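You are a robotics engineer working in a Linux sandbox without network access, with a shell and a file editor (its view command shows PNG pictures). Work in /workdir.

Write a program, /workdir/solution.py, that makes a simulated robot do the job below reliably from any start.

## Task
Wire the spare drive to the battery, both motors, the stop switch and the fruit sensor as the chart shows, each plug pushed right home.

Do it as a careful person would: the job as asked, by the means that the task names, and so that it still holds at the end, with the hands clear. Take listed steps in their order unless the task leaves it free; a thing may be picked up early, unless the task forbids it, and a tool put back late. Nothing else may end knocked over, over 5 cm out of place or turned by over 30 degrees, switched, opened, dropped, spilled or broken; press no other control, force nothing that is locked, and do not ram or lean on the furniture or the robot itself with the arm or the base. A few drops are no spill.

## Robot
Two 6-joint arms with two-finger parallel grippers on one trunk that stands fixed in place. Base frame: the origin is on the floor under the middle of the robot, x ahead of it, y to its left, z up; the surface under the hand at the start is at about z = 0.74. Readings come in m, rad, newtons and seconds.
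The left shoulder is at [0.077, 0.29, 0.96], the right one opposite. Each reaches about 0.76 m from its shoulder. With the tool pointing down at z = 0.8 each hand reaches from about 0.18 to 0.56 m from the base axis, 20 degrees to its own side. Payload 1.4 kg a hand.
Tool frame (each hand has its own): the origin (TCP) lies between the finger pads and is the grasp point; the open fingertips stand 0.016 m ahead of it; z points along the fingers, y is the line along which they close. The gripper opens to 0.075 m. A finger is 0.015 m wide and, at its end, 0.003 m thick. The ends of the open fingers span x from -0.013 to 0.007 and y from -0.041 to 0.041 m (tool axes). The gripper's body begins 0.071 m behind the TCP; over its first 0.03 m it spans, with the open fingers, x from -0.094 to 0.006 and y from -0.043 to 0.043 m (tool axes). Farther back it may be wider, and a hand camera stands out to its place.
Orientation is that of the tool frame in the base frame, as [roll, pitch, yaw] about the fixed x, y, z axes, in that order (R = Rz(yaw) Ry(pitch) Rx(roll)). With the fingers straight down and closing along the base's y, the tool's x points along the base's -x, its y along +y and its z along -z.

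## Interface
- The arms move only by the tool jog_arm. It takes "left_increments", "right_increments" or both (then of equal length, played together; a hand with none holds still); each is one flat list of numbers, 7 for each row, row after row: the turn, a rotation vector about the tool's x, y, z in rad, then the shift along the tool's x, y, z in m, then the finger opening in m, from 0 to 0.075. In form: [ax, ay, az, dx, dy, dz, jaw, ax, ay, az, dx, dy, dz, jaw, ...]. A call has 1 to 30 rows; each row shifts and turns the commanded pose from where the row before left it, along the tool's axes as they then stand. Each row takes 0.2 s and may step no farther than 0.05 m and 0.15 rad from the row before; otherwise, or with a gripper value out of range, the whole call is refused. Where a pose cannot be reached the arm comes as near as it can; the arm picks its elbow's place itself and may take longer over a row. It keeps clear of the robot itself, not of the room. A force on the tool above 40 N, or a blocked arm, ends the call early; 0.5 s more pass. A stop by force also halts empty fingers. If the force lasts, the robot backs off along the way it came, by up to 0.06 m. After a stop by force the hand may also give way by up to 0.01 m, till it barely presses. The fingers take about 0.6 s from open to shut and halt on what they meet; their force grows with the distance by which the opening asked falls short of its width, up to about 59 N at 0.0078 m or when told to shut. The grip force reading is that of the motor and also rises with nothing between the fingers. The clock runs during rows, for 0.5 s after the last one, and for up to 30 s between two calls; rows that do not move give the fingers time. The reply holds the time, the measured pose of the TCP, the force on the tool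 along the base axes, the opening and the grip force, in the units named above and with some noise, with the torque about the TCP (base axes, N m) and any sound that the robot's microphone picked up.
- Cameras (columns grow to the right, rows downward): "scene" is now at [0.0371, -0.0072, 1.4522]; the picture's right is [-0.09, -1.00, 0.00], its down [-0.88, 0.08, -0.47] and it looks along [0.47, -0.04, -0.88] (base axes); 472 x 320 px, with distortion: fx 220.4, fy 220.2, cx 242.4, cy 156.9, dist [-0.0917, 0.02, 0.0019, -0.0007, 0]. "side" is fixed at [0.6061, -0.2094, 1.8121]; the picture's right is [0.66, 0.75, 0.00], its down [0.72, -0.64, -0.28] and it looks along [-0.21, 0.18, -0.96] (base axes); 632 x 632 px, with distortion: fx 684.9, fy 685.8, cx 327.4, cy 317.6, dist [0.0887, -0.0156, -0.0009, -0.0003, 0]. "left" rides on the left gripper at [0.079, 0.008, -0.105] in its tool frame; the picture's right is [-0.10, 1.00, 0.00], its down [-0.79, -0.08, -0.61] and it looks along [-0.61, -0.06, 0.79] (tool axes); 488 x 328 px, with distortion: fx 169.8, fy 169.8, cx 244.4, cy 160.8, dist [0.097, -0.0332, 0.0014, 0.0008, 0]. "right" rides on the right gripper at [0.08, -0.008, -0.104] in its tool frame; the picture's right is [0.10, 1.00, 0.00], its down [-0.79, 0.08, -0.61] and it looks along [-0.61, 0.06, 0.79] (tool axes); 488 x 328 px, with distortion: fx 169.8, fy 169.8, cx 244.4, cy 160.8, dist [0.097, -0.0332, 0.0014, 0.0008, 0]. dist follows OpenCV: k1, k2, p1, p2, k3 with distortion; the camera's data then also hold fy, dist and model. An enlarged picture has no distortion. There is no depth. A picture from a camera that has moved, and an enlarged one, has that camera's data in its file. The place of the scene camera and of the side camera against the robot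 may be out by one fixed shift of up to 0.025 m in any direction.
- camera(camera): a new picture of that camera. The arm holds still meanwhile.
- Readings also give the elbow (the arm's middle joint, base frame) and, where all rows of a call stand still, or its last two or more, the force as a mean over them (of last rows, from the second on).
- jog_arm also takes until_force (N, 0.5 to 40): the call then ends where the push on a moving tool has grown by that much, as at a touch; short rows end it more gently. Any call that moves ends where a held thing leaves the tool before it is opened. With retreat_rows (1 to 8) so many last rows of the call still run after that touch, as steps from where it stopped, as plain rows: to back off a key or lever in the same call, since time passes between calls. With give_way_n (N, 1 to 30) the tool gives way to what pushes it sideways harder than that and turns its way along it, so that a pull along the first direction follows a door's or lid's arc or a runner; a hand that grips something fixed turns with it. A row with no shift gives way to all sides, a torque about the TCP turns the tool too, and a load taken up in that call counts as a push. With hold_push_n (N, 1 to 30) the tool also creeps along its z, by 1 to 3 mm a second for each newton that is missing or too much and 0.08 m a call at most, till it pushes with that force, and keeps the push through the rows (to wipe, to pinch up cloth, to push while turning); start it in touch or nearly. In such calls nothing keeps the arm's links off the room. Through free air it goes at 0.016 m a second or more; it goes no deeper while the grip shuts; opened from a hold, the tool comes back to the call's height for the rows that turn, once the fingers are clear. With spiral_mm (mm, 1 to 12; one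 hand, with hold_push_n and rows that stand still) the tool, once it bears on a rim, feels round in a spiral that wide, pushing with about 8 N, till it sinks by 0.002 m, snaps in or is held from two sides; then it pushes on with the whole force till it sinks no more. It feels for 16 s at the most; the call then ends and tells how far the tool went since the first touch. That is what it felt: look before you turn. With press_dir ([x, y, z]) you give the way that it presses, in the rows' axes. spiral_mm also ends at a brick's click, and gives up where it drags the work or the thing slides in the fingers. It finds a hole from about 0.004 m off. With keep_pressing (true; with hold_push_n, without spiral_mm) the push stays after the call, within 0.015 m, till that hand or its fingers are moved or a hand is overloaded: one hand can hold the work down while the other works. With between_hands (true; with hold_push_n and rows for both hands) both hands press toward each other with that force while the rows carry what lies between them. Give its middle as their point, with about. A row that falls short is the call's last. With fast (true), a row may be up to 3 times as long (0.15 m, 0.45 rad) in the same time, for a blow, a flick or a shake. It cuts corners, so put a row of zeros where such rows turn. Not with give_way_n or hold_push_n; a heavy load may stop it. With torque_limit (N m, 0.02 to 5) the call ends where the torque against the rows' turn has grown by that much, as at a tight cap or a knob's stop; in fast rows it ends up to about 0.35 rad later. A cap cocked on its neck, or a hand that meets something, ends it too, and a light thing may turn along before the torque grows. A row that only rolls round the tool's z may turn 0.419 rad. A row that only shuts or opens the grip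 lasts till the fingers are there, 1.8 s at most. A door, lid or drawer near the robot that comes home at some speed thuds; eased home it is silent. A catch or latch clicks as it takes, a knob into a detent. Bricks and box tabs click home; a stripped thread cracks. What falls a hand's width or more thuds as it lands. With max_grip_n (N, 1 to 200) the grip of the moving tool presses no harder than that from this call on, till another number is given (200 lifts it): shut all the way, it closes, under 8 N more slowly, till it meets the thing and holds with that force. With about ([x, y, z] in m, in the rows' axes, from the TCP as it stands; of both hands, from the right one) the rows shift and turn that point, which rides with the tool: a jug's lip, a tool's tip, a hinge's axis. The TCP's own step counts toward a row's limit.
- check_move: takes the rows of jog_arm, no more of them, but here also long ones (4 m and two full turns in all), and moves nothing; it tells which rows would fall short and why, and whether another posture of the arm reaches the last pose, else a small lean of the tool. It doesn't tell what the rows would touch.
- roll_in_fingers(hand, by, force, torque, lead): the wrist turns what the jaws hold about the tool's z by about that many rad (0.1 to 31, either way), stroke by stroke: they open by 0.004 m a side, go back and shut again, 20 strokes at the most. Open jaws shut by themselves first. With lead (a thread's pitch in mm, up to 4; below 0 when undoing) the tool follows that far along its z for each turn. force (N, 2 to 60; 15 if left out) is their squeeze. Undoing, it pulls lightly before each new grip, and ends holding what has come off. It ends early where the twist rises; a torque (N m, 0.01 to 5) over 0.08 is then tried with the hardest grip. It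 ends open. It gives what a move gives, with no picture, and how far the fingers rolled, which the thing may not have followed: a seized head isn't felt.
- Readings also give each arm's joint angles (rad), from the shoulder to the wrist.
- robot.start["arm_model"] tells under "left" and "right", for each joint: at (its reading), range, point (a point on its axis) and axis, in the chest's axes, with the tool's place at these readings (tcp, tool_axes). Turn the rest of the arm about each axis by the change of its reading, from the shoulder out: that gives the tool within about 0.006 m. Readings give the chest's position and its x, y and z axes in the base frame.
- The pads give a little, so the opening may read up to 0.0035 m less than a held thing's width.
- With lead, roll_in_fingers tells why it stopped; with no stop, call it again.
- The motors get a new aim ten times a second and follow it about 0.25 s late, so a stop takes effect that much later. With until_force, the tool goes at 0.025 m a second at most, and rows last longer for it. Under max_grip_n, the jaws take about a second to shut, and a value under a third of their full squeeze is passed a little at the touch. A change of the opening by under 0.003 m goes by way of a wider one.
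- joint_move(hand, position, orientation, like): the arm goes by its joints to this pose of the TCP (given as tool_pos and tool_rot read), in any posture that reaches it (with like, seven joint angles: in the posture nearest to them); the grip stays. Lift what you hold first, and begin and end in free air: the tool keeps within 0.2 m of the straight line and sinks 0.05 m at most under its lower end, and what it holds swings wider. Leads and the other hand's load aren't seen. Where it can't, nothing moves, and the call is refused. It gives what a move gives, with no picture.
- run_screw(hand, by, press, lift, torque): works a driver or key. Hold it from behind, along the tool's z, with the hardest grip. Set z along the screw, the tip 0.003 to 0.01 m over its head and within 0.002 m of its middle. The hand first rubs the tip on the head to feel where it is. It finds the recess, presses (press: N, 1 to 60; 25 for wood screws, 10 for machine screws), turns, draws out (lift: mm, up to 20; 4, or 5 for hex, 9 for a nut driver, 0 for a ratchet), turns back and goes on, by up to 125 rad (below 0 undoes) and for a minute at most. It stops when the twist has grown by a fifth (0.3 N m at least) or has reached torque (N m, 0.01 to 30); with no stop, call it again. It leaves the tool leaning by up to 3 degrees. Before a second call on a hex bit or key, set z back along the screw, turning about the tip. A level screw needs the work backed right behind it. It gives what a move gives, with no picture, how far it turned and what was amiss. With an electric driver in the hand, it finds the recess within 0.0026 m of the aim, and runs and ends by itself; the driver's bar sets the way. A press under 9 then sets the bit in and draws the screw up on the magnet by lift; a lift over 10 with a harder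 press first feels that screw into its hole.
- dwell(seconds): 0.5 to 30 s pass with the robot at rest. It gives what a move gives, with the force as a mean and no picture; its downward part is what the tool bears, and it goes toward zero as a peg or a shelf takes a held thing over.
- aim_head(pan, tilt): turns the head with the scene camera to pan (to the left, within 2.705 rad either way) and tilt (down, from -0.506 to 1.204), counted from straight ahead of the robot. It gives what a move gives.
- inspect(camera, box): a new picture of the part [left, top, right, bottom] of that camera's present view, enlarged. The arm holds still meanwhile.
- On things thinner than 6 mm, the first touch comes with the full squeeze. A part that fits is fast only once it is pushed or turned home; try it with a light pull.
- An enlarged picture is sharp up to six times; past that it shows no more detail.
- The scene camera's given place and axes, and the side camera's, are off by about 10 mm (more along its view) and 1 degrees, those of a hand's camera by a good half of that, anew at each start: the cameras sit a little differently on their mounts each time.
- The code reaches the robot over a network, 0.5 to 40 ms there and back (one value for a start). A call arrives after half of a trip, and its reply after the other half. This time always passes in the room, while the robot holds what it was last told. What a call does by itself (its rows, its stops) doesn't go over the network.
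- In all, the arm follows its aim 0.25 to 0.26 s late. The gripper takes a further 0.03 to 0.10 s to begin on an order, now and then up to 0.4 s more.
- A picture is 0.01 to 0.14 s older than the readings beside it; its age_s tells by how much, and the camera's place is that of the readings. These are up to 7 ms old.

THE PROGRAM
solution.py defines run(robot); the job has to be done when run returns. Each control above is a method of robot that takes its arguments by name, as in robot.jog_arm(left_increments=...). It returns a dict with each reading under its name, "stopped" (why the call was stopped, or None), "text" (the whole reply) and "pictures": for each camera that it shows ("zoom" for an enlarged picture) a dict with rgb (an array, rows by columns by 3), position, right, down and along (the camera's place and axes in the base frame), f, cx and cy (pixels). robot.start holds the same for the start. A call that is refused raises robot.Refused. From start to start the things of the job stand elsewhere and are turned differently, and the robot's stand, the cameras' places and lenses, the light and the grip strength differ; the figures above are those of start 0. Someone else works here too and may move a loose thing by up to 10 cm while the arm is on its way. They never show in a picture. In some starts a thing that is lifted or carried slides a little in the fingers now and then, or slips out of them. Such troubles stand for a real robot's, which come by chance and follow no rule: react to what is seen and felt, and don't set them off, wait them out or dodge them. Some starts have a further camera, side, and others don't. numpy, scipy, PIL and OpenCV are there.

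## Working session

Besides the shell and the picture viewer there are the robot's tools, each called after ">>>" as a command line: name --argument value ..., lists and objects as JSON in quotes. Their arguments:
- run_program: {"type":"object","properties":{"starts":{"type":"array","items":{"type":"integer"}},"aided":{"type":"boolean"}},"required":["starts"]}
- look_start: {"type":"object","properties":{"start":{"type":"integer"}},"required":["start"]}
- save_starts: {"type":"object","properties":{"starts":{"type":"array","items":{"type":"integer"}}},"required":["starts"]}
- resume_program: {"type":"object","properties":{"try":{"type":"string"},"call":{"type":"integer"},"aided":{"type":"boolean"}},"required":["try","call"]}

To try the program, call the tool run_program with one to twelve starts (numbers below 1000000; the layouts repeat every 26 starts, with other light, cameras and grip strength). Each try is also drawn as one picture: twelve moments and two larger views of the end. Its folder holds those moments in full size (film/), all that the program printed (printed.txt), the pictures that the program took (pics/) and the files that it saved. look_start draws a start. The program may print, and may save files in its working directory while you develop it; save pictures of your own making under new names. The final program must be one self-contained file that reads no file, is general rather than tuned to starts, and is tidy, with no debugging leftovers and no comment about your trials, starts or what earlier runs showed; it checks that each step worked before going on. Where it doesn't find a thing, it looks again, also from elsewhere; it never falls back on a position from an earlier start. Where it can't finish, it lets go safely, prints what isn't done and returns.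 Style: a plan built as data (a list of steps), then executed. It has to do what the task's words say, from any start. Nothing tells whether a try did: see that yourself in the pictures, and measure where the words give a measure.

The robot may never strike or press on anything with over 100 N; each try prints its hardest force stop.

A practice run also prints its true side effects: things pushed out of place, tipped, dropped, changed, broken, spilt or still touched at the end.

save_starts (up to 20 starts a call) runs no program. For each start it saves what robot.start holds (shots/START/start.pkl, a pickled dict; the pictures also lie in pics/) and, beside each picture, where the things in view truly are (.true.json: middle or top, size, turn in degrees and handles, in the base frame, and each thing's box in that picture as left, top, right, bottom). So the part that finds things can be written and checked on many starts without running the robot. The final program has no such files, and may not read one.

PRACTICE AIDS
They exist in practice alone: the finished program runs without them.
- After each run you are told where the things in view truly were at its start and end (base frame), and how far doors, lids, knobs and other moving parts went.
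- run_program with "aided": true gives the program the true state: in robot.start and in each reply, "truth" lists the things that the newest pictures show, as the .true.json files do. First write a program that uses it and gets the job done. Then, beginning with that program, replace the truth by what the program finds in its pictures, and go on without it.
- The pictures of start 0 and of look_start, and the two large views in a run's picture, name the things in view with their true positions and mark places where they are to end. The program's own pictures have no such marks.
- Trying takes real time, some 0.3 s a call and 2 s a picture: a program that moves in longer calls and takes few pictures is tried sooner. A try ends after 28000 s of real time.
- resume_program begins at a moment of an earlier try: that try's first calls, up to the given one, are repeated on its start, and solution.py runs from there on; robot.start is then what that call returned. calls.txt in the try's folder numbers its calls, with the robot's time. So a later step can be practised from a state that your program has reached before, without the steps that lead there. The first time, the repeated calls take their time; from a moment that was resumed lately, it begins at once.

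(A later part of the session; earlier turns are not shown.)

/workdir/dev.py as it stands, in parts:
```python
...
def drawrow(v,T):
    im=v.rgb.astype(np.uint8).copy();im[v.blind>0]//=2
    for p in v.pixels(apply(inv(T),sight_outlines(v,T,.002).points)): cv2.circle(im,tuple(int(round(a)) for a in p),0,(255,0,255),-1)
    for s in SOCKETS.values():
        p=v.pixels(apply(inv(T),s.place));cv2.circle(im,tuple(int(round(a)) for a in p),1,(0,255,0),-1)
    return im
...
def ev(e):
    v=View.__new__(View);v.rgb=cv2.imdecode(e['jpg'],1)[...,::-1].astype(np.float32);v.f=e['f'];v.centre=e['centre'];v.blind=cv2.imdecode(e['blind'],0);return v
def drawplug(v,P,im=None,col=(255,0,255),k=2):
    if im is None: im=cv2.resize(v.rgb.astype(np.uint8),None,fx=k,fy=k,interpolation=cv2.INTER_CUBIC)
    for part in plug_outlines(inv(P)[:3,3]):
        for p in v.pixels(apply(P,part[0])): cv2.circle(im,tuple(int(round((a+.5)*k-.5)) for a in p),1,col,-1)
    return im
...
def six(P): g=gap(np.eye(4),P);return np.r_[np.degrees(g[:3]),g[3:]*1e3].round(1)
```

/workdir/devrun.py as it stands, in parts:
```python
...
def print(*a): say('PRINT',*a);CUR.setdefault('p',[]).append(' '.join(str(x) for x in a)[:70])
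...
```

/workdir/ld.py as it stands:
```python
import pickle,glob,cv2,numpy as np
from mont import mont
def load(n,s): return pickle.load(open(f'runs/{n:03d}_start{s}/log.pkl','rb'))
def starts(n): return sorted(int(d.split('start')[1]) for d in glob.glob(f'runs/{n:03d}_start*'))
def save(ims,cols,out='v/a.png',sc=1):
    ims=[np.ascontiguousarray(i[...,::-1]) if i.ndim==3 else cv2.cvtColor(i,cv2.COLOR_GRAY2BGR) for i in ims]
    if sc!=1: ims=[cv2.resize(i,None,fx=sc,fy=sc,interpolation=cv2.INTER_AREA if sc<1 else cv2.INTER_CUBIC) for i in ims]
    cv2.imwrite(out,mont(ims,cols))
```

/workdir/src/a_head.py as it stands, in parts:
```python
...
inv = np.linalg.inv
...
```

```bash
cd /workdir && wc -l runs/018_start0/log.txt && cut -c1-190 runs/018_start0/log.txt | head -150
```

```text
652 runs/018_start0/log.txt
0 cal left 8 [-0.4 -0.3  1.2  0.6 -1.1 -1.6  0.5  0.5  0.1] [1.7 4.1 5.2] [ 0.0016  0.0064 -0.017  -0.0047]
1 cal right 7 [ 0.4 -1.1  1.7  3.7  0.1  2.  -0.1  0.5 -0.3] [-0.8  6.9  7.1] [ 0.0013 -0.0087 -0.0178 -0.0001]
2 survey t=81 cpu=12 {}  10 
3 MOVE call 83 left red [  -0.9   -3.5  -94.8 -213.  -107.8    8.5] cov [] grasp 0.0 -> POWER port [ -90. -150. -110.]
4    plug [  -1.2   -0.1  -93.  -216.  -114.1   10. ] tool z 84.1
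5    plug [  -0.7   -0.1  -92.7 -216.2 -111.8   11.3] tool z 54.1
6     weak find 4 red 0.74 0.99 True
7    plug [  -0.6   -0.8  -92.4 -215.1 -111.6   13.2] tool z 39.9
8    gripped 0.0149 59.7 [-214.5 -102.9   26.6]
9    pin [  1.7   0.1  -0.1 -25.3   1.4  -3.2] F [-2.6  1.1  1. ] held [-1.1  0.2  1.   2.1 -0.3 -1.2] 8
10    pin [-0.   0.4  0.6 -4.6  3.6 -0.3] F [ 1.6 -1.2 -0.3] held [-0.9  0.2  0.8  2.2 -0.2 -1.4] 6
11    pin [-0.2 -0.3  0.4 -4.2  1.   0.1] F [ 2.6 -0.2 -0.3] held [-0.8  0.3  0.7  2.3 -0.1 -1.5] 6
12    push 0 
13    pin [-0.2 -0.7 -0.1  1.8 -2.8  1.9] F [-3.6  1.   1.2] held [-0.8  0.3  0.7  2.2 -0.2 -1.4] 5
14    push 3 
15    pin [ 0.2 -0.1 -0.5  1.9 -2.8  1.8] F [-7.7  0.9  1.4] held [-0.8  0.3  0.7  2.3 -0.1 -1.5] 5
16    push 6 
17    pin [ 0.1 -0.1 -0.5  2.1 -2.7  1.8] F [-10.2   1.1   0.5] held [-0.8  0.3  0.7  2.2 -0.1 -1.5] 5
18    push 8 
19    pin [ 0.2 -0.1 -0.5  2.  -2.6  1.8] F [-11.6   1.3   1.4] held [-0.8  0.3  0.8  2.3 -0.2 -1.5] 5
20    push 8 
21    pin [ 0.  -0.  -0.4  2.2 -2.2  1.5] F [-10.    1.4   0.2] held [-0.8  0.3  0.7  2.3 -0.1 -1.5] 5
22    pin [-0.1 -1.2  1.   0.  -0.9 -0.5] F [ 2.8 -1.9 -2.5] held [-0.8  0.3  0.7  2.3 -0.1 -1.5] 5
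23    pin [ 0.6 -0.4 -1.  -6.7 -3.3  0.6] F [-1.8  0.9 -0.4] held [-1.   0.1  0.9  2.2 -0.2 -1.4] 5
24    pin [-0.3  0.2 -0.1 -5.  -0.2  0.3] F [-1.1  1.   0.4] held [-0.9  0.2  0.9  2.2 -0.2 -1.4] 5
25    push 0 
26    pin [-0.4 -0.3 -0.3  1.7 -0.8  4.4] F [-4.2  1.3  0. ] held [-0.8  0.4  0.8  2.2 -0.2 -1.4] 5
27    pin [-0.1  0.2 -0.1 -8.   3.   1.4] F [ 3.1 -1.5 -1.2] held [-0.8  0.4  0.7  2.3 -0.1 -1.5] 6
28    pin [ 0.2 -0.7  0.5 -4.   1.   1.4] F [0.4 0.6 1. ] held [-0.9  0.4  0.8  2.3 -0.2 -1.5] 6
29    pin [ 0.2 -0.1  0.4 -5.3  0.1 -0. ] F [-2.5  2.3  0.8] held [-0.8  0.2  0.7  2.3 -0.2 -1.5] 6
30    push 0 
31    pin [ 0.2 -0.1 -0.4  1.4 -2.7  0.4] F [-3.4  1.3  1.3] held [-0.8  0.4  0.7  2.2 -0.2 -1.5] 5
32    push 3 
33    pin [ 0.3  0.2 -0.   3.   0.2 -0.1] F [-6.4  1.4  0.8] held [-0.8  0.4  0.6  2.3 -0.1 -1.5] 5
34    push 11 14
35    TEXT heard: snap
36    pin [ 0.9  1.7 -0.1 11.   0.2 -0.3] F [-19.4   1.6   3.5] held [-0.7  0.4  0.6  2.3 -0.1 -1.5] 5
37    relaxed [-1.  -1.6  1.4]
38    relaxed [-1.  -1.6  1.4]
39    SEAT POWER port -1.1
40     weak find 44 red 0.67 0.88 True
41 survey t=179 cpu=18 {'POWER port': np.float64(0.2)}  9 
42 MOVE call 213 left red [  -1.2   -9.6   79.8 -192.4  414.8    7.5] cov [] grasp 0.0 -> battery [  90. -140.  410.]
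43    plug [   2.2   -0.4   78.9 -194.3  416.6    6.8] tool z 89.4
44    plug [   0.8   -0.5   79.  -195.6  416.4    8.3] tool z 50.0
45    plug [   0.8   -0.4   78.7 -195.5  414.6    8.8] tool z 37.0
46    gripped 0.015 59.1 [-196.6  405.1   22.4]
47    pin [ -0.6  -0.4   0.3 -26.8   1.   -0.7] F [-2.7 -0.6  1.9] held [-0.4 -0.1  0.2  0.8 -0.1 -1.8] 2
48    pin [-0.3  0.9  0.2 -6.2  0.3 -1.3] F [-1.5 -0.1 -1.2] held [-0.6 -0.1  0.6  0.7 -0.2 -1.8] 1
49    pin [ 0.  -0.   0.4 -5.4  0.9 -0.6] F [ 2.   0.7 -2.3] held [-0.8 -0.3  0.7  0.8 -0.2 -1.8] 1
50    push 0 
51    pin [0.3 0.4 0.3 2.5 0.9 2. ] F [-3.7  0.4  1.2] held [-1.  -0.2  0.9  0.6 -0.3 -1.4] 1
52    push 3 
53    pin [-0.1  0.2  0.   2.8  0.1 -0.1] F [-4.1 -0.4 -0.9] held [-0.9  0.   0.8  0.6 -0.2 -1.5] 1
54    push 6 
55    pin [-0.2  0.1  0.   4.2  0.1 -0.1] F [-6.9 -0.9 -0.5] held [-0.8  0.   0.7  0.6 -0.2 -1.5] 1
56    push 11 14
57    TEXT heard: snap
58    pin [-0.4  1.9 -0.2 10.7  0.1 -0.4] F [-20.1  -0.2   3. ] held [-0.7  0.1  0.7  0.7 -0.2 -1.7] 1
59    relaxed [1.8 0.8 0.3]
60    relaxed [1.8 0.8 0.3]
61    SEAT battery -1.3
62     weak find 67 red 0.69 0.99 True
63 survey t=229 cpu=21 {'POWER port': np.float64(0.3), 'battery': np.float64(-0.6)}  8 
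64     weak find 70 red 0.69 0.99 True
65 survey t=229 cpu=23 {'POWER port': np.float64(0.3), 'battery': np.float64(-0.6)}  8 
66 MOVE call 282 right blue [   8.8  -13.   -94.9  -70.5 -434.     7.7] cov [-50] grasp 0.0 -> X port [ -90.  -90. -370.]
67    plug [  -1.2   -1.3  -94.2  -71.3 -435.8    6.4] tool z 90.0
68    plug [  -0.8   -0.4  -94.7  -72.  -436.4    7.8] tool z 48.4
69    plug [  -1.     0.1  -94.8  -72.3 -435.8    9.2] tool z 36.6
70    gripped 0.015 58.7 [ -73.7 -426.4   20.9]
71    pin [ -0.8  -0.2  -0.6 -25.9  -2.   -7.8] F [-2.9 -2.9  0.6] held [ 1.4  0.1 -1.   0.3  0.6 -3.5] 3
72    pin [ 0.6 -0.   1.  -3.6 -5.2  3. ] F [ 0.4  1.8 -1. ] held [ 1.1  0.1 -0.9  0.4  0.5 -3.8] 0
73    pin [-0.4 -1.5 -1.5 -6.7  3.7 -0.9] F [ 1.   1.5 -0.4] held [ 1.   0.2 -0.7  0.4  0.4 -3.7] 0
74    pin [-0.8  2.1  0.3 -4.9  0.9  0.4] F [ 0.8  1.3 -1.5] held [ 1.   0.2 -0.8  0.4  0.4 -3.8] 0
75    push 0 
76    pin [-0.3 -0.4  0.1  2.7  4.1  2.4] F [ 1.3  3.7 -0.9] held [ 1.3 -0.3 -1.2  0.5  0.6 -3.8] 0
77    pin [-0.   0.6 -0.3 -9.5  9.3  3.1] F [ 1.9  4.  -1.2] held [ 1.   0.2 -0.9  0.4  0.4 -3.8] 0
78    pin [ 0.2 -0.3  2.2 -5.8 -8.7  0.3] F [-1.6 -1.9 -0.6] held [ 1.   0.2 -0.9  0.4  0.4 -3.8] 0
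79    pin [-0.3  0.3 -0.4 -4.8  1.  -3.1] F [-2.3 -2.2  2.2] held [ 0.9  0.2 -0.9  0.4  0.4 -3.8] 5
80    pin [-0.4 -2.1  0.7 -6.   0.1  4.9] F [-1.4 -2.5 -0.3] held [ 0.9  0.2 -1.   0.5  0.4 -3.9] 0
81    pin [ 0.   1.6 -0.2 -6.4  1.9 -4. ] F [-3.7 -3.   0.7] held [ 0.9  0.2 -0.9  0.4  0.4 -3.8] 5
82    push 0 
83    pin [ 0.8  0.8  0.2  4.7 -0.9  3.7] F [0.5 1.5 0.3] held [ 0.9  0.2 -0.9  0.4  0.4 -3.8] 0
84    push 3 
85    pin [-0.5 -0.7 -0.7  9.4 -2.8  3.7] F [-8.1 -6.3  3.4] held [ 0.9  0.2 -0.9  0.4  0.4 -3.8] 0
86    pin [-0.2 -2.7 -1.6  3.4  3.8  5.1] F [3.6 2.8 1. ] held [ 0.8  0.2 -0.7  0.4  0.3 -3.8] 0
87    pin [-0.7  0.9 -0.3 -3.4  3.3 -1.1] F [-0.3  1.  -2.2] held [ 1.2 -0.2 -1.2  0.2  0.5 -3.5] 0
88    pin [ 0.4 -0.6  0.6 -4.4 -6.2  1.3] F [-0.5 -1.6 -0.7] held [ 0.9  0.2 -0.9  0.4  0.4 -3.7] 0
89    pin [-0.3 -2.2 -0.6 -7.   3.6 -1. ] F [ 0.8  1.5 -1.6] held [ 1.3  0.1 -1.3  0.2  0.5 -3.5] 0
90    pin [ 0.8  2.6  0.1 -5.7 -1.3  1.3] F [ 0.7  1.2 -0.6] held [ 0.9  0.2 -0.9  0.4  0.3 -3.8] 0
91    push 0 
92    pin [ 0.2  0.6  0.3  0.2 -3.1 -7.7] F [-1.7 -3.6  1.4] held [ 0.8  0.2 -0.8  0.5  0.3 -3.8] 5
93    pin [ -1.3   1.   -0.3 -15.7  -2.2 -19. ] F [ 3.3  3.1 -2.2] held [ 1.5 -0.  -1.4  0.   0.6 -3.1] 0
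94    pin [ 0.9  1.1 -0.  -6.5  0.2  1.5] F [ 0.1 -0.5 -2.9] held [ 0.9  0.3 -0.8  0.4  0.3 -3.8] 0
95    pin [ 0.2 -0.5  1.1 -5.5 -0.3 -3.4] F [-2.5 -2.4  1. ] held [ 0.9  0.2 -0.9  0.4  0.4 -3.8] 5
96    pin [ 0.4  1.1 -0.3 -3.7  0.8  0.5] F [-3.2 -3.   0.7] held [ 0.9  0.1 -0.9  0.4  0.3 -3.8] 3
97    push 0 
98    pin [-0.6 -2.3  0.  -0.1 -0.1  3.7] F [-3.  -3.5  1. ] held [ 0.9 -0.  -0.9  0.5  0.3 -3.9] 0
99    push 3 
100    pin [-0.1  0.6 -0.8  7.4 -2.   3.9] F [-6.6 -5.   1. ] held [ 0.9  0.1 -0.8  0.4  0.3 -3.8] 0
101 PRINT the blue plug does not enter the X port
102    relaxed [ 1.7  2.9 -0.6]
103    relaxed [-0.4  0.   1.5]
104     weak find 126 red 0.70 0.99 True
105 survey t=361 cpu=30 {'POWER port': np.float64(0.3), 'battery': np.float64(-0.6)}  8 
106 MOVE call 456 right blue [   7.6  -10.4  -75.5  -86.9 -367.8    7.6] cov [] grasp 0.0 -> X port [ -90.  -80. -450.]
107    plug [  -1.5   -0.7  -75.6  -86.9 -370.8    5.4] tool z 87.6
108    plug [  -0.8   -0.3  -75.7  -87.5 -371.7    6.8] tool z 47.5
109    plug [   0.3   -0.7  -75.3  -87.8 -369.1    9.1] tool z 35.6
110    gripped 0.015 59.1 [ -88.4 -360.4   22. ]
111    pin [ -0.8   0.   -0.1 -23.1   0.8  -3.8] F [-3.3 -3.4  1.1] held [ 1.5  0.1 -1.3  0.7  0.6 -1.8] 5
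112    pin [ 0.8  0.3 -0.1 -3.1 -1.6  0.9] F [ 0.9 -0.3  1.2] held [ 1.   0.2 -0.9  0.9  0.4 -2.2] 4
113    pin [-0.1 -1.4 -0.  -8.4  0.4 -3.9] F [-0.3  0.2 -0.5] held [ 1.5  0.1 -1.5  0.7  0.6 -1.9] 3
114    pin [ 0.2  1.9  0.  -3.9 -0.3  0.3] F [-1.6 -3.6  0.4] held [ 1.1  0.2 -1.   0.9  0.4 -2.2] 4
115    push 0 
116    pin [ 0.8 -0.1 -0.   0.8  1.6  1.6] F [-0.2 -1.5  0.3] held [ 1.   0.2 -0.9  0.9  0.4 -2.2] 3
117    push 3 
118    pin [-0.1  1.4 -1.  10.2 -0.6  4.9] F [-6.3 -3.3 -0.6] held [ 1.   0.2 -0.9  0.9  0.4 -2.2] 0
119    pin [-0.4  1.1  0.2 -3.   0.7  1.8] F [ 2.3  3.1 -1. ] held [ 1.5  0.  -1.4  0.6  0.6 -1.7] 0
120    pin [-0.2 -0.9 -0.9 -2.4  2.4 -2.8] F [ 0.4  0.  -1.8] held [ 1.5  0.1 -1.5  0.6  0.6 -1.7] 0
121    pin [ 0.   0.2  0.2 -6.7 -1.5  5.1] F [-0.4  0.4  0.2] held [ 1.3  0.2 -1.4  0.8  0.5 -2.2] 0
122    pin [-0.9 -0.7 -0.1 -7.7 -1.5 -6.8] F [-0.3 -1.   0.8] held [ 1.3  0.  -1.3  0.6  0.5 -1.8] 5
123    pin [-0.5 -1.6 -1.6 -0.6  7.9  2.2] F [ 0.2 -0.4 -1.7] held [ 1.5  0.1 -1.5  0.6  0.6 -1.7] 0
124    push 0 
125    pin [ 0.3  0.3  0.8  3.6  0.6 -1. ] F [ 1.6  3.5 -0.8] held [ 1.4  0.2 -1.4  0.7  0.5 -2. ] 0
126    push 3 
127    pin [ 1.5  1.4 -0.8  7.4 -0.6  6.3] F [-3.9 -2.9 -0.7] held [ 1.   0.2 -1.   0.9  0.4 -2.3] 0
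128    pin [ 2.1  1.9  1.6 -7.6 -1.7  6.6] F [ 3.   2.2 -1.5] held [ 1.2  0.2 -1.2  0.8  0.5 -2.1] 0
129    pin [-0.8 -0.7  0.1 -8.   0.  -5. ] F [-1.4 -2.7  1. ] held [ 1.3  0.1 -1.3  0.7  0.5 -1.9] 5
130    pin [ 1.2  0.1  0.  -2.1 -0.8  5.4] F [ 0.9 -0.1 -1.5] held [ 0.9  0.3 -1.   0.9  0.4 -2.3] 0
131    pin [-1.1 -0.9 -1.  -5.6 -0.7 -5.6] F [-2.  -4.   0.6] held [ 1.3  0.2 -1.3  0.7  0.5 -1.9] 5
132    pin [ 0.2  0.  -1.1 -2.   6.1  4.1] F [ 1.5  2.4 -1.3] held [ 1.2  0.2 -1.2  0.8  0.5 -2.1] 0
133    push 0 
134    pin [-0.5 -0.7  0.8  3.6 -0.2 -1.4] F [ 1.9  2.6 -0.9] held [ 1.3  0.2 -1.4  0.7  0.5 -2. ] 0
135    push 3 
136    pin [ 0.4  1.  -1.2  8.4 -2.3  5. ] F [-4.8 -3.3 -1.6] held [ 0.9  0.3 -0.9  0.9  0.4 -2.2] 0
137    pin [ 1.5  2.2  0.5 -6.4 -6.9  9. ] F [ 2.9  2.5 -0.9] held [ 0.8  0.3 -0.8  0.9  0.3 -2.3] 0
138    pin [-1.5 -0.1 -0.8 -1.6  0.7 -1.9] F [-1.  -2.1 -0.6] held [ 1.2  0.1 -1.2  0.7  0.5 -1.9] 0
139    pin [-0.5 -0.2  0.7 -5.7  0.5  2.7] F [-1.1 -1.3 -0.1] held [ 1.7  0.1 -1.6  0.4  0.7 -1.4] 0
140    pin [  0.2  -0.8  -0.  -10.   -1.2  -2.6] F [-1.3 -1.3 -0.1] held [ 1.3  0.2 -1.2  0.7  0.5 -1.9] 5
141    pin [ 0.3 -1.9  0.5 -2.2  0.4  4.4] F [1.2 2.2 0.4] held [ 0.8  0.  -0.8  0.9  0.3 -2.3] 0
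142    push 0 
143    pin [-0.2  1.1 -1.2 -1.6 -2.5 -1.9] F [-2.7 -4.2  0.8] held [ 0.8  0.2 -0.9  0.9  0.3 -2.3] 3
144    push 3 
145    pin [-0.1  0.1 -0.6 10.7 -0.8  4.1] F [-2.1  0.8 -0.2] held [ 0.8  0.3 -0.9  0.9  0.3 -2.3] 0
146 PRINT the blue plug does not enter the X port
147    relaxed [ 1.6  1.9 -1.5]
148    relaxed [ 0.6 -0.3  1.2]
149     weak find 188 red 0.69 0.99 True
```

View /workdir/runs/018_start0/film.png

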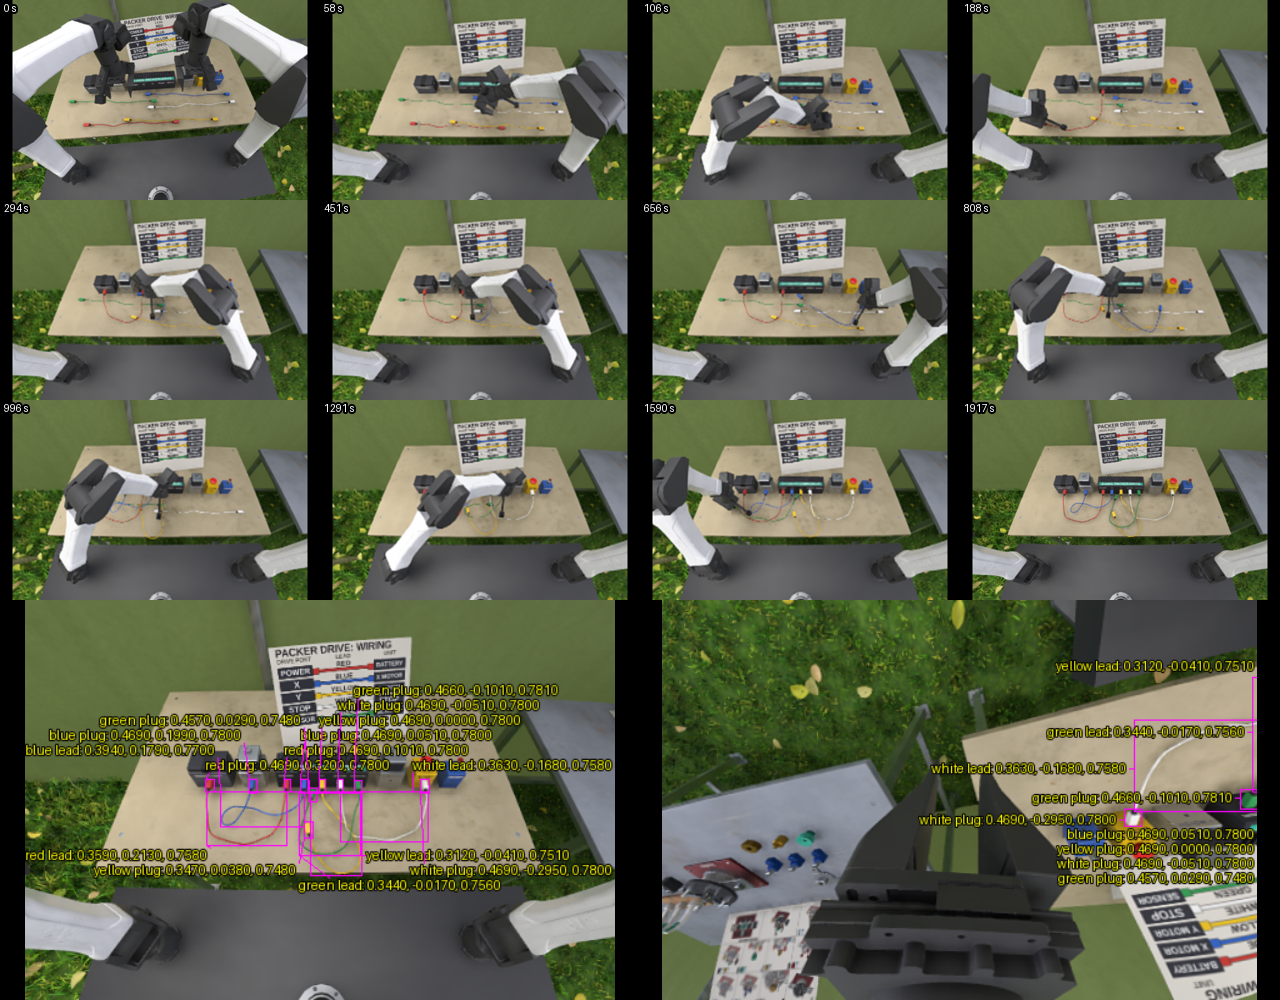

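```bash
cd /workdir && grep -v "  pin\|  push\|relaxed\|weak find\|   plug " runs/018_start0/log.txt | sed -n '14,200p' | sed 's/np.float64//g' | cut -c1-220
```

```text
65 survey t=229 cpu=23 {'POWER port': (0.3), 'battery': (-0.6)}  8 
66 MOVE call 282 right blue [   8.8  -13.   -94.9  -70.5 -434.     7.7] cov [-50] grasp 0.0 -> X port [ -90.  -90. -370.]
70    gripped 0.015 58.7 [ -73.7 -426.4   20.9]
101 PRINT the blue plug does not enter the X port
105 survey t=361 cpu=30 {'POWER port': (0.3), 'battery': (-0.6)}  8 
106 MOVE call 456 right blue [   7.6  -10.4  -75.5  -86.9 -367.8    7.6] cov [] grasp 0.0 -> X port [ -90.  -80. -450.]
110    gripped 0.015 59.1 [ -88.4 -360.4   22. ]
146 PRINT the blue plug does not enter the X port
150 survey t=506 cpu=38 {'POWER port': (0.3), 'battery': (-0.6)}  8 
151 MOVE call 652 right blue [   7.2   -9.9  -75.6  -80.6 -449.     7.4] cov [] grasp 0.0 -> X port [ -75.  -80. -350.]
155    gripped 0.015 58.5 [ -84.5 -441.3   21.3]
182 PRINT the blue plug does not enter the X port
186 survey t=622 cpu=44 {'POWER port': (0.3), 'battery': (-0.6)}  8 
187 MOVE call 807 right blue [   9.3   -6.4  -35.1  -82.3 -351.5    7.6] cov [-50 -48 -46 -44 -42 -40 -38 -36] grasp 0.0 -> X port [ -75.  -80. -290.]
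191 PRINT the fingers did not shut on the blue plug alone
194 survey t=647 cpu=47 {'POWER port': (0.3), 'battery': (-0.6)}  8 
195 MOVE call 830 right blue [  11.5   -7.9  -35.4  -82.3 -351.     7.7] cov [-50 -48 -46 -44 -42 -40] grasp 0.0 -> X port [ -75.  -80. -290.]
199 PRINT the fingers did not shut on the blue plug alone
202 survey t=669 cpu=49 {'POWER port': (0.3), 'battery': (-0.6)}  8 
203 MOVE call 851 right blue [   9.8   -8.4  -34.5  -82.5 -350.5    7.6] cov [-50 -48 -46 -44 -42] grasp 0.0 -> X port [ -75.  -80. -290.]
207 PRINT the fingers did not shut on the blue plug alone
210 survey t=692 cpu=51 {'POWER port': (0.3), 'battery': (-0.6)}  8 
211 MOVE call 873 right blue [   7.7   -9.   -33.8  -82.6 -350.1    7.6] cov [-50 -48 -46 -44 -42 -40 -38] grasp 0.0 -> X port [ -75.  -80. -290.]
215 PRINT the fingers did not shut on the blue plug alone
218 survey t=715 cpu=53 {'POWER port': (0.3), 'battery': (-0.6)}  8 
219 MOVE call 895 left blue [  10.8  -28.8 -141.   -20.8    7.3    8.9] cov [] grasp 7.1 -> None [  75. -140.   70.]
223    gripped 0.016 59.6 [-26.9  -3.3  29.3]
226 survey t=770 cpu=55 {'POWER port': (0.4), 'battery': (-0.6)}  8 
227 MOVE call 928 left blue [   0.7  -16.    32.7 -122.1   96.9    8.3] cov [] grasp 0.0 -> X port [  60. -120.  150.]
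231    gripped 0.0147 59.3 [-135.6   90.1   40.5]
252    TEXT heard: snap
256    SEAT X port 0.1
257 survey t=858 cpu=61 {'POWER port': (-0.2), 'battery': (-0.6), 'X port': (0.8)}  7 
258 MOVE call 1050 left blue [  -9.1   -2.3  -16.8  -99.2 -220.5    7.6] cov [-50 -48 -46] grasp 0.0 -> X motor [ -90.  -80. -170.]
262    gripped 0.0147 59.2 [-104.1 -223.3   30.2]
278    TEXT heard: snap
283    SEAT X motor -0.1
286 survey t=934 cpu=66 {'POWER port': (-0.2), 'X motor': (0.9), 'battery': (-0.5), 'X port': (0.8)}  6 
288 survey t=934 cpu=67 {'POWER port': (-0.2), 'X motor': (0.9), 'battery': (-0.5), 'X port': (0.8)}  6 
289 MOVE call 1158 left yellow [  -8.9   -6.   -98.5 -218.  -319.1    8.1] cov [] grasp 0.0 -> Y port [ -90. -150. -250.]
293    TEXT stopped in row 3 (left hand): the force on the tool passed its limit at 40 N (the readings are from after the stop); the commanded pose is now the measured one
294 PRINT stopped in row 3 (left hand): the force on the tool passed its limit at 40 N (the readings are from after the stop); the commanded pose is now the measured one
298 survey t=959 cpu=69 {'POWER port': (-0.2), 'X motor': (0.9), 'battery': (-0.5), 'X port': (0.8)}  6 
299 MOVE call 1177 left yellow [  -8.    -7.5 -100.3 -224.  -319.1    8.1] cov [] grasp 0.0 -> Y port [ -90. -150. -250.]
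304    gripped 0.0147 58.8 [-223.4 -314.5   34.8]
321    TEXT heard: snap
325    SEAT Y port -1.4
328 survey t=1034 cpu=74 {'battery': (-0.5), 'Y port': (-0.4), 'X port': (0.8), 'X motor': (0.9), 'POWER port': (-0.2)}  5 
329 PRINT not done yellow
332 survey t=1034 cpu=76 {'POWER port': (-0.2), 'battery': (-0.5), 'X motor': (0.9), 'Y port': (-0.4), 'X port': (0.8)}  4 MISSING
333 MOVE call 1283 right white [  -4.8   -3.5  -91.3 -123.7 -449.2    7.4] cov [] grasp 0.0 -> stop switch [ -90. -110. -410.]
339    gripped 0.0149 59.0 [-123.7 -436.    24.2]
359    TEXT heard: snap
364    SEAT stop switch -1.6
369 survey t=1096 cpu=79 {'battery': (-0.5), 'X motor': (0.9), 'Y port': (-0.4), 'POWER port': (-0.2), 'stop switch': (-0.6), 'X port': (0.8)}  4 
370 MOVE call 1359 right white [  -1.3   -3.4   78.5 -114.    55.2    7.9] cov [] grasp 0.0 -> STOP port [  90. -100.  -50.]
374    gripped 0.015 58.9 [-116.6   50.7   23.9]
415    TEXT heard: snap
420    SEAT STOP port 0.3
425 survey t=1176 cpu=85 {'STOP port': (0.6), 'battery': (-0.5), 'X motor': (0.9), 'Y port': (-0.2), 'POWER port': (-0.2), 'stop switch': (-0.3), 'X port': (0.8)}  2 MISSING
430 survey t=1176 cpu=86 {'STOP port': (0.6), 'battery': (-0.5), 'X motor': (0.9), 'Y port': (-0.2), 'POWER port': (-0.2), 'stop switch': (-0.3), 'X port': (0.8)}  2 MISSING
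431 MOVE call 1489 left green [ -9.9 -11.2  85.5 -45.  465.    7.5] cov [] grasp 0.8 -> SENSOR port [ 90. -80. 430.]
435    gripped 0.015 59.2 [-49.6 456.6  23. ]
464 PRINT the green plug does not enter the SENSOR port
469 survey t=1314 cpu=92 {'STOP port': (0.7), 'battery': (-0.4), 'X motor': (0.8), 'Y port': (-0.0), 'POWER port': (-0.1), 'stop switch': (-0.1), 'X port': (0.8)}  3 
470 MOVE call 1673 left green [-14.4  -4.3  79.5 -79.1 428.3   7.2] cov [] grasp 0.0 -> SENSOR port [  90. -120.  430.]
474    gripped 0.015 58.9 [-84.4 420.8  23.5]
501 PRINT the green plug does not enter the SENSOR port
507 survey t=1439 cpu=97 {'STOP port': (0.7), 'battery': (-0.4), 'X motor': (0.9), 'Y port': (0.1), 'POWER port': (-0.0), 'stop switch': (-0.1), 'X port': (0.8)}  3 
508 MOVE call 1843 left green [  -9.   -11.1   82.7 -114.1  427.6    7.5] cov [] grasp 0.0 -> SENSOR port [  90. -100.  390.]
512    gripped 0.0152 59.5 [-119.3  417.7   22.5]
538 PRINT the green plug does not enter the SENSOR port
544 survey t=1568 cpu=102 {'STOP port': (0.7), 'battery': (-0.3), 'X motor': (0.8), 'Y port': (0.2), 'POWER port': (0.0), 'stop switch': (-0.1), 'X port': (0.8)}  3 
545 MOVE call 2014 left green [-11.8  -3.6  64.8 -90.8 385.6   7.4] cov [] grasp 0.0 -> SENSOR port [ 90. -90. 430.]
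549    gripped 0.015 58.9 [-97.6 377.7  24.6]
582 PRINT the green plug does not enter the SENSOR port
588 survey t=1733 cpu=109 {'STOP port': (0.7), 'battery': (-0.2), 'X motor': (0.8), 'Y port': (0.3), 'POWER port': (0.1), 'stop switch': (-0.1), 'X port': (0.8)}  3 
589 MOVE call 2230 left green [-11.4  -6.2  79.8 -85.1 431.4   7.4] cov [] grasp 0.0 -> SENSOR port [ 90. -80. 390.]
593    gripped 0.015 59.0 [-89.4 421.8  23.4]
620 PRINT the green plug does not enter the SENSOR port
626 survey t=1850 cpu=114 {'STOP port': (0.7), 'battery': (-0.1), 'X motor': (0.8), 'Y port': (0.3), 'POWER port': (0.2), 'stop switch': (-0.1), 'X port': (0.8)}  3 
627 MOVE call 2391 left green [ -9.9  -3.4  60.2 -77.4 390.3   7.2] cov [] grasp 0.0 -> SENSOR port [ 90. -90. 430.]
631    gripped 0.015 58.8 [-82.5 383.9  24.2]
646    SEAT SENSOR port -6.6
651 survey t=1916 cpu=117 {'STOP port': (0.7), 'battery': (-0.1), 'X motor': (0.9), 'Y port': (0.3), 'SENSOR port': (3.2), 'POWER port': (0.2), 'stop switch': (-0.1), 'X port': (0.8)}  2 
652 PRINT not done green
```

```bash
cd /workdir && cat > t6.py <<'E'
from dev import *
L=load(18,0)
R=[e for e in L if e['k']=='row']
ims=[]
for e in R:
    if e['n'] in (71,72,74,76,79,80):
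        print(e['n'],six(inv(e['guess'])@e['found']),e['sockets'])
        for v in e['views']:
            ims.append(drawrow(ev(v),e['found']))
print(ims[0].shape,ims[1].shape)
save(ims,4,sc=0.75)
E
python t6.py
```

```text
71 [-0.5 -0.5  0.   2.5 -6.9 -1.3] {'X port', 'Y port', 'STOP port'}
72 [-0.7  0.6  0.1 -5.3 -3.8 -1.1] set()
74 [ 0.1 -0.7 -0.3  4.7 -1.2 -0.2] set()
76 [-0.3 -1.2 -0.1  7.1 -2.  -0.2] set()
79 [ 0.4 -0.2 -0.4 -0.3 -4.4 -0.2] {'Y port', 'STOP port', 'SENSOR port', 'X port', 'X motor'}
80 [-1.7  0.1 -0.3 -1.1 -6.8 -1.6] set()
(327, 488, 3) (327, 488, 3)
```

View /workdir/v/a.png

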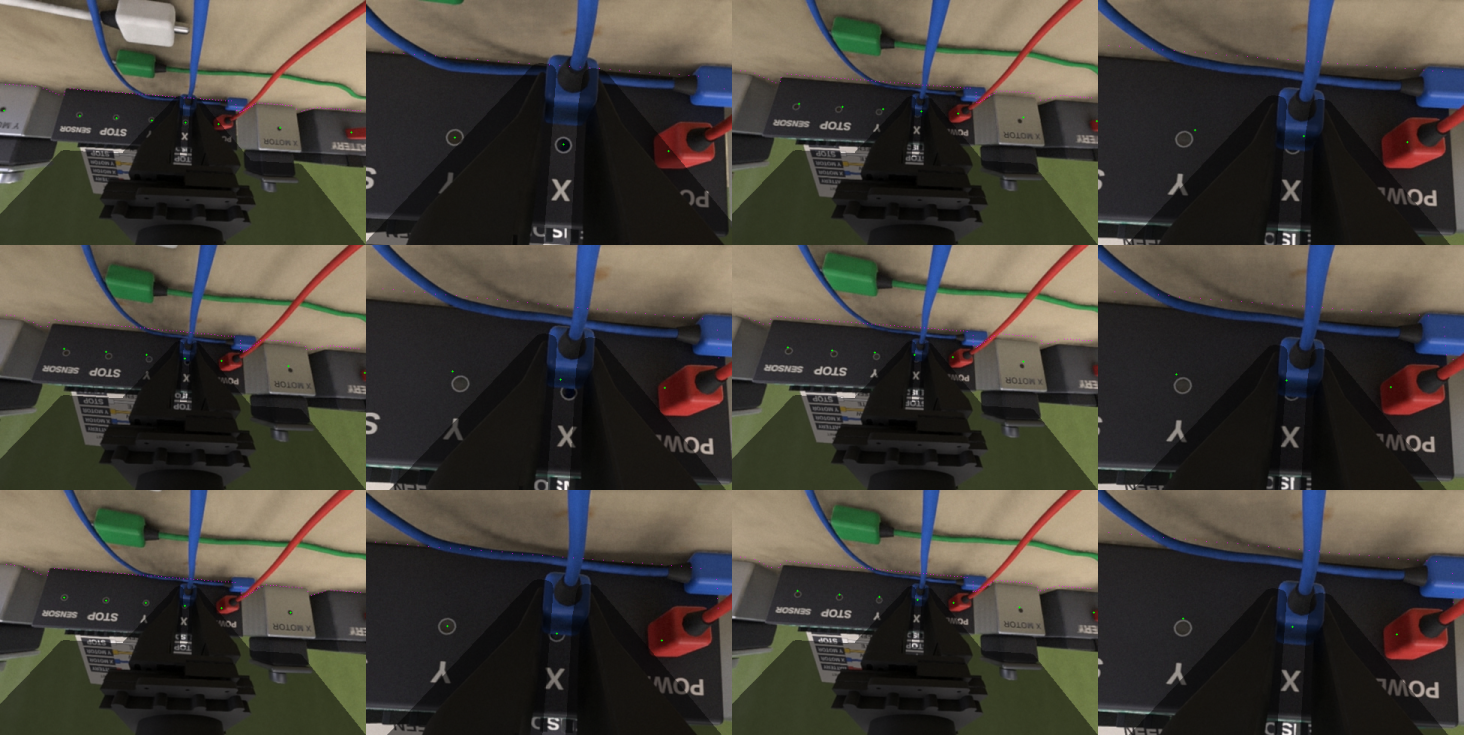

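```bash
cd /workdir && sed -n '188,194p;220,232p;290,306p;632,648p' runs/018_start0/log.txt | cut -c1-200; cat > t7.py <<'E'
from dev import *
L=load(18,0)
ims=[]
for e in L:
    if e['k']=='plug' and e['n'] in (4,5,6,7,67,68,69,188,189,190,290,291,292,300,301,302,303):
        v=ev(e);im=drawplug(v,e['fit'],k=1);cv2.putText(im,str(e['n']),(5,20),0,.7,(255,0,0),2);ims.append(im)
save(ims,4,sc=0.8)
E
python t7.py
```

```text
187 MOVE call 807 right blue [   9.3   -6.4  -35.1  -82.3 -351.5    7.6] cov [-50 -48 -46 -44 -42 -40 -38 -36] grasp 0.0 -> X port [ -75.  -80. -290.]
188    plug [  48.9  -17.4  -34.5  -81.3 -350.4    8.3] tool z 87.6
189    plug [  50.3  -17.4  -34.6  -82.3 -350.    10.1] tool z 51.6
190    plug [  51.1  -17.5  -34.8  -82.5 -351.1   11.4] tool z 39.3
191 PRINT the fingers did not shut on the blue plug alone
192    relaxed [-0.1  0.9  0.4]
193     weak find 245 red 0.70 0.98 True
219 MOVE call 895 left blue [  10.8  -28.8 -141.   -20.8    7.3    8.9] cov [] grasp 7.1 -> None [  75. -140.   70.]
220    plug [  -3.    -6.8 -136.2  -23.5    3.6    9.1] tool z 90.3
221    plug [  -3.4   -5.8 -137.2  -21.5    5.1    9.4] tool z 56.0
222    plug [  -4.3   -5.  -137.1  -23.     4.     9.7] tool z 40.2
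223    gripped 0.016 59.6 [-26.9  -3.3  29.3]
224    relaxed [-0.1  0.6  1.9]
225     weak find 273 red 0.73 1.00 True
226 survey t=770 cpu=55 {'POWER port': np.float64(0.4), 'battery': np.float64(-0.6)}  8 
227 MOVE call 928 left blue [   0.7  -16.    32.7 -122.1   96.9    8.3] cov [] grasp 0.0 -> X port [  60. -120.  150.]
228    plug [ -13.6  -20.5   29.1 -124.6   97.3   25.9] tool z 85.4
229    plug [ -12.9  -19.4   29.3 -126.3   96.4   27.7] tool z 64.3
230    plug [ -12.7  -18.8   29.8 -126.    97.2   28.3] tool z 53.5
231    gripped 0.0147 59.3 [-135.6   90.1   40.5]
289 MOVE call 1158 left yellow [  -8.9   -6.   -98.5 -218.  -319.1    8.1] cov [] grasp 0.0 -> Y port [ -90. -150. -250.]
290     weak find 361 yellow 0.73 1.00 True
291    plug [  -1.1   -1.4  -95.  -220.5 -325.7   15.7] tool z 87.1
292    plug [  -0.3   -1.3  -94.4 -216.2 -323.    15.8] tool z 58.9
293    TEXT stopped in row 3 (left hand): the force on the tool passed its limit at 40 N (the readings are from after the stop); the commanded pose is now the measured one
294 PRINT stopped in row 3 (left hand): the force on the tool passed its limit at 40 N (the readings are from after the stop); the commanded pose is now the measured one
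295    relaxed [0.  1.3 2.9]
296     weak find 363 red 0.75 1.00 True
297     weak find 364 blue 0.69 0.81 True
298 survey t=959 cpu=69 {'POWER port': np.float64(-0.2), 'X motor': np.float64(0.9), 'battery': np.float64(-0.5), 'X port': np.float64(0.8)}  6 
299 MOVE call 1177 left yellow [  -8.    -7.5 -100.3 -224.  -319.1    8.1] cov [] grasp 0.0 -> Y port [ -90. -150. -250.]
300    plug [  -1.6   -1.4  -97.1 -227.  -326.5   15.9] tool z 89.6
301    plug [   0.2   -2.2  -96.5 -225.8 -324.6   16.7] tool z 58.1
302     weak find 371 yellow 0.73 0.88 True
303    plug [   0.8   -2.2  -95.9 -224.4 -324.2   19.1] tool z 38.2
304    gripped 0.0147 58.8 [-223.4 -314.5   34.8]
305    pin [ -1.1  -0.2   0.3 -23.2  -2.    5.3] F [-1.8  2.   0.9] held [-0.7 -1.1  0.9  0.9 -0.1  3.4] 4
631    gripped 0.015 58.8 [-82.5 383.9  24.2]
632    pin [  2.2   6.4  -0.4 -17.9   4.6  -1.9] F [-2.8  3.   0.9] held [-1.1  0.5  1.1  2.  -0.3 -1.9] 0
633    pin [  0.9  -5.5   0.7 -12.4   2.8   0. ] F [-0.8  3.2 -0.3] held [-1.1  0.6  1.1  2.1 -0.3 -2.1] 0
634    pin [-0.9  4.9 -0.8  4.3 -5.  -3.3] F [-2.5  3.7 -0.4] held [-1.   0.5  1.   2.1 -0.2 -2.1] 0
635    pin [  0.2   0.8   0.5 -12.7   2.1   4.3] F [ 0.3 -0.5  0. ] held [-1.   0.6  1.   2.1 -0.2 -2.1] 0
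636    pin [-0.4 -0.5 -0.7  2.4 -2.9 -3.8] F [-2.7  4.   1. ] held [-1.1  0.5  1.1  2.1 -0.2 -2.1] 0
637    push 0 
638    pin [-0.1  0.5  0.   0.3  0.1 -0.3] F [-1.4  2.5  0. ] held [-1.1  0.5  1.1  2.1 -0.2 -2.1] 0
639    push 3 
640    pin [-0.8 -2.3  0.5 14.1 -0.1  0.8] F [-3.6  2.3  1.4] held [-1.   0.6  1.   2.1 -0.2 -2.1] 0
641    push 11 14
642    pin [ 0.2 -1.7 -0.1 18.4  3.2  2.6] F [-17.2   4.8  -0.7] held [-1.   0.6  1.   2.1 -0.2 -2.1] 0
643    relaxed [ 1.3 -2.2  0.5]
644    relaxed [ 1.3 -2.2  0.5]
645     weak find 813 green 0.67 0.70 True
646    SEAT SENSOR port -6.6
647     weak find 814 white 0.75 1.00 True
```

View /workdir/v/a.png

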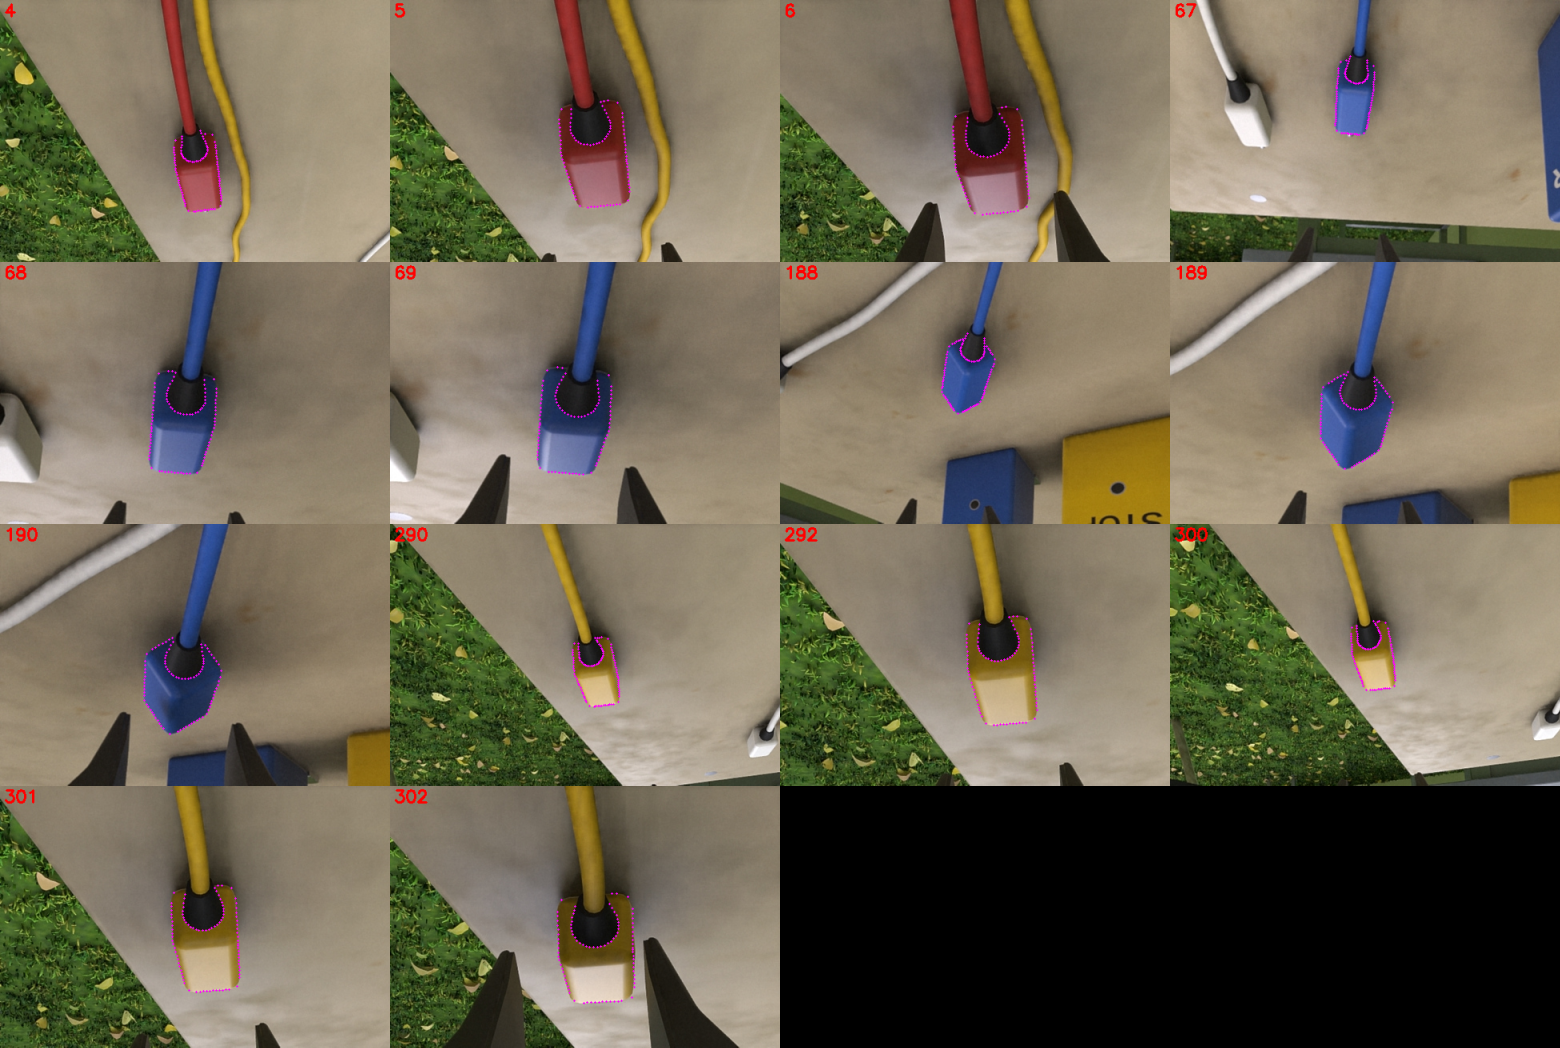

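```bash
cd /workdir && ls runs/018_start0 && ls runs/018_start0/pics | wc -l && ls runs/018_start0/pics | head -8 && sed -n '1,12p;1170,1178p' runs/018_start0/calls.txt | cut -c1-250; du -sh runs; df -h /workdir | tail -1; awk '{print $3}' runs/018_start0/calls.txt | sort | uniq -c | head
```

```text
calls.txt
film
film.png
log.pkl
log.txt
pics
printed.txt
solution.py
2472
000_left.json
000_left.png
000_right.json
000_right.png
000_scene.json
000_scene.png
000_side.json
000_side.png
1 4.3 s jog_arm
2 8.2 s jog_arm
3 9.3 s aim_head
4 9.3 s inspect
5 9.9 s inspect
6 10.0 s inspect
7 10.0 s inspect
8 14.5 s jog_arm
9 14.5 s inspect
10 14.5 s inspect
11 15.4 s inspect
12 18.1 s jog_arm
1170 959.2 s inspect
1171 959.3 s inspect
1172 959.3 s inspect
1173 959.4 s inspect
1174 959.5 s inspect
1175 959.9 s inspect
1176 960.1 s inspect
1177 960.2 s inspect
1178 967.5 s jog_arm
836M	runs
/dev/vda        252G  3.0G   79G   4% /
   2475 s
```

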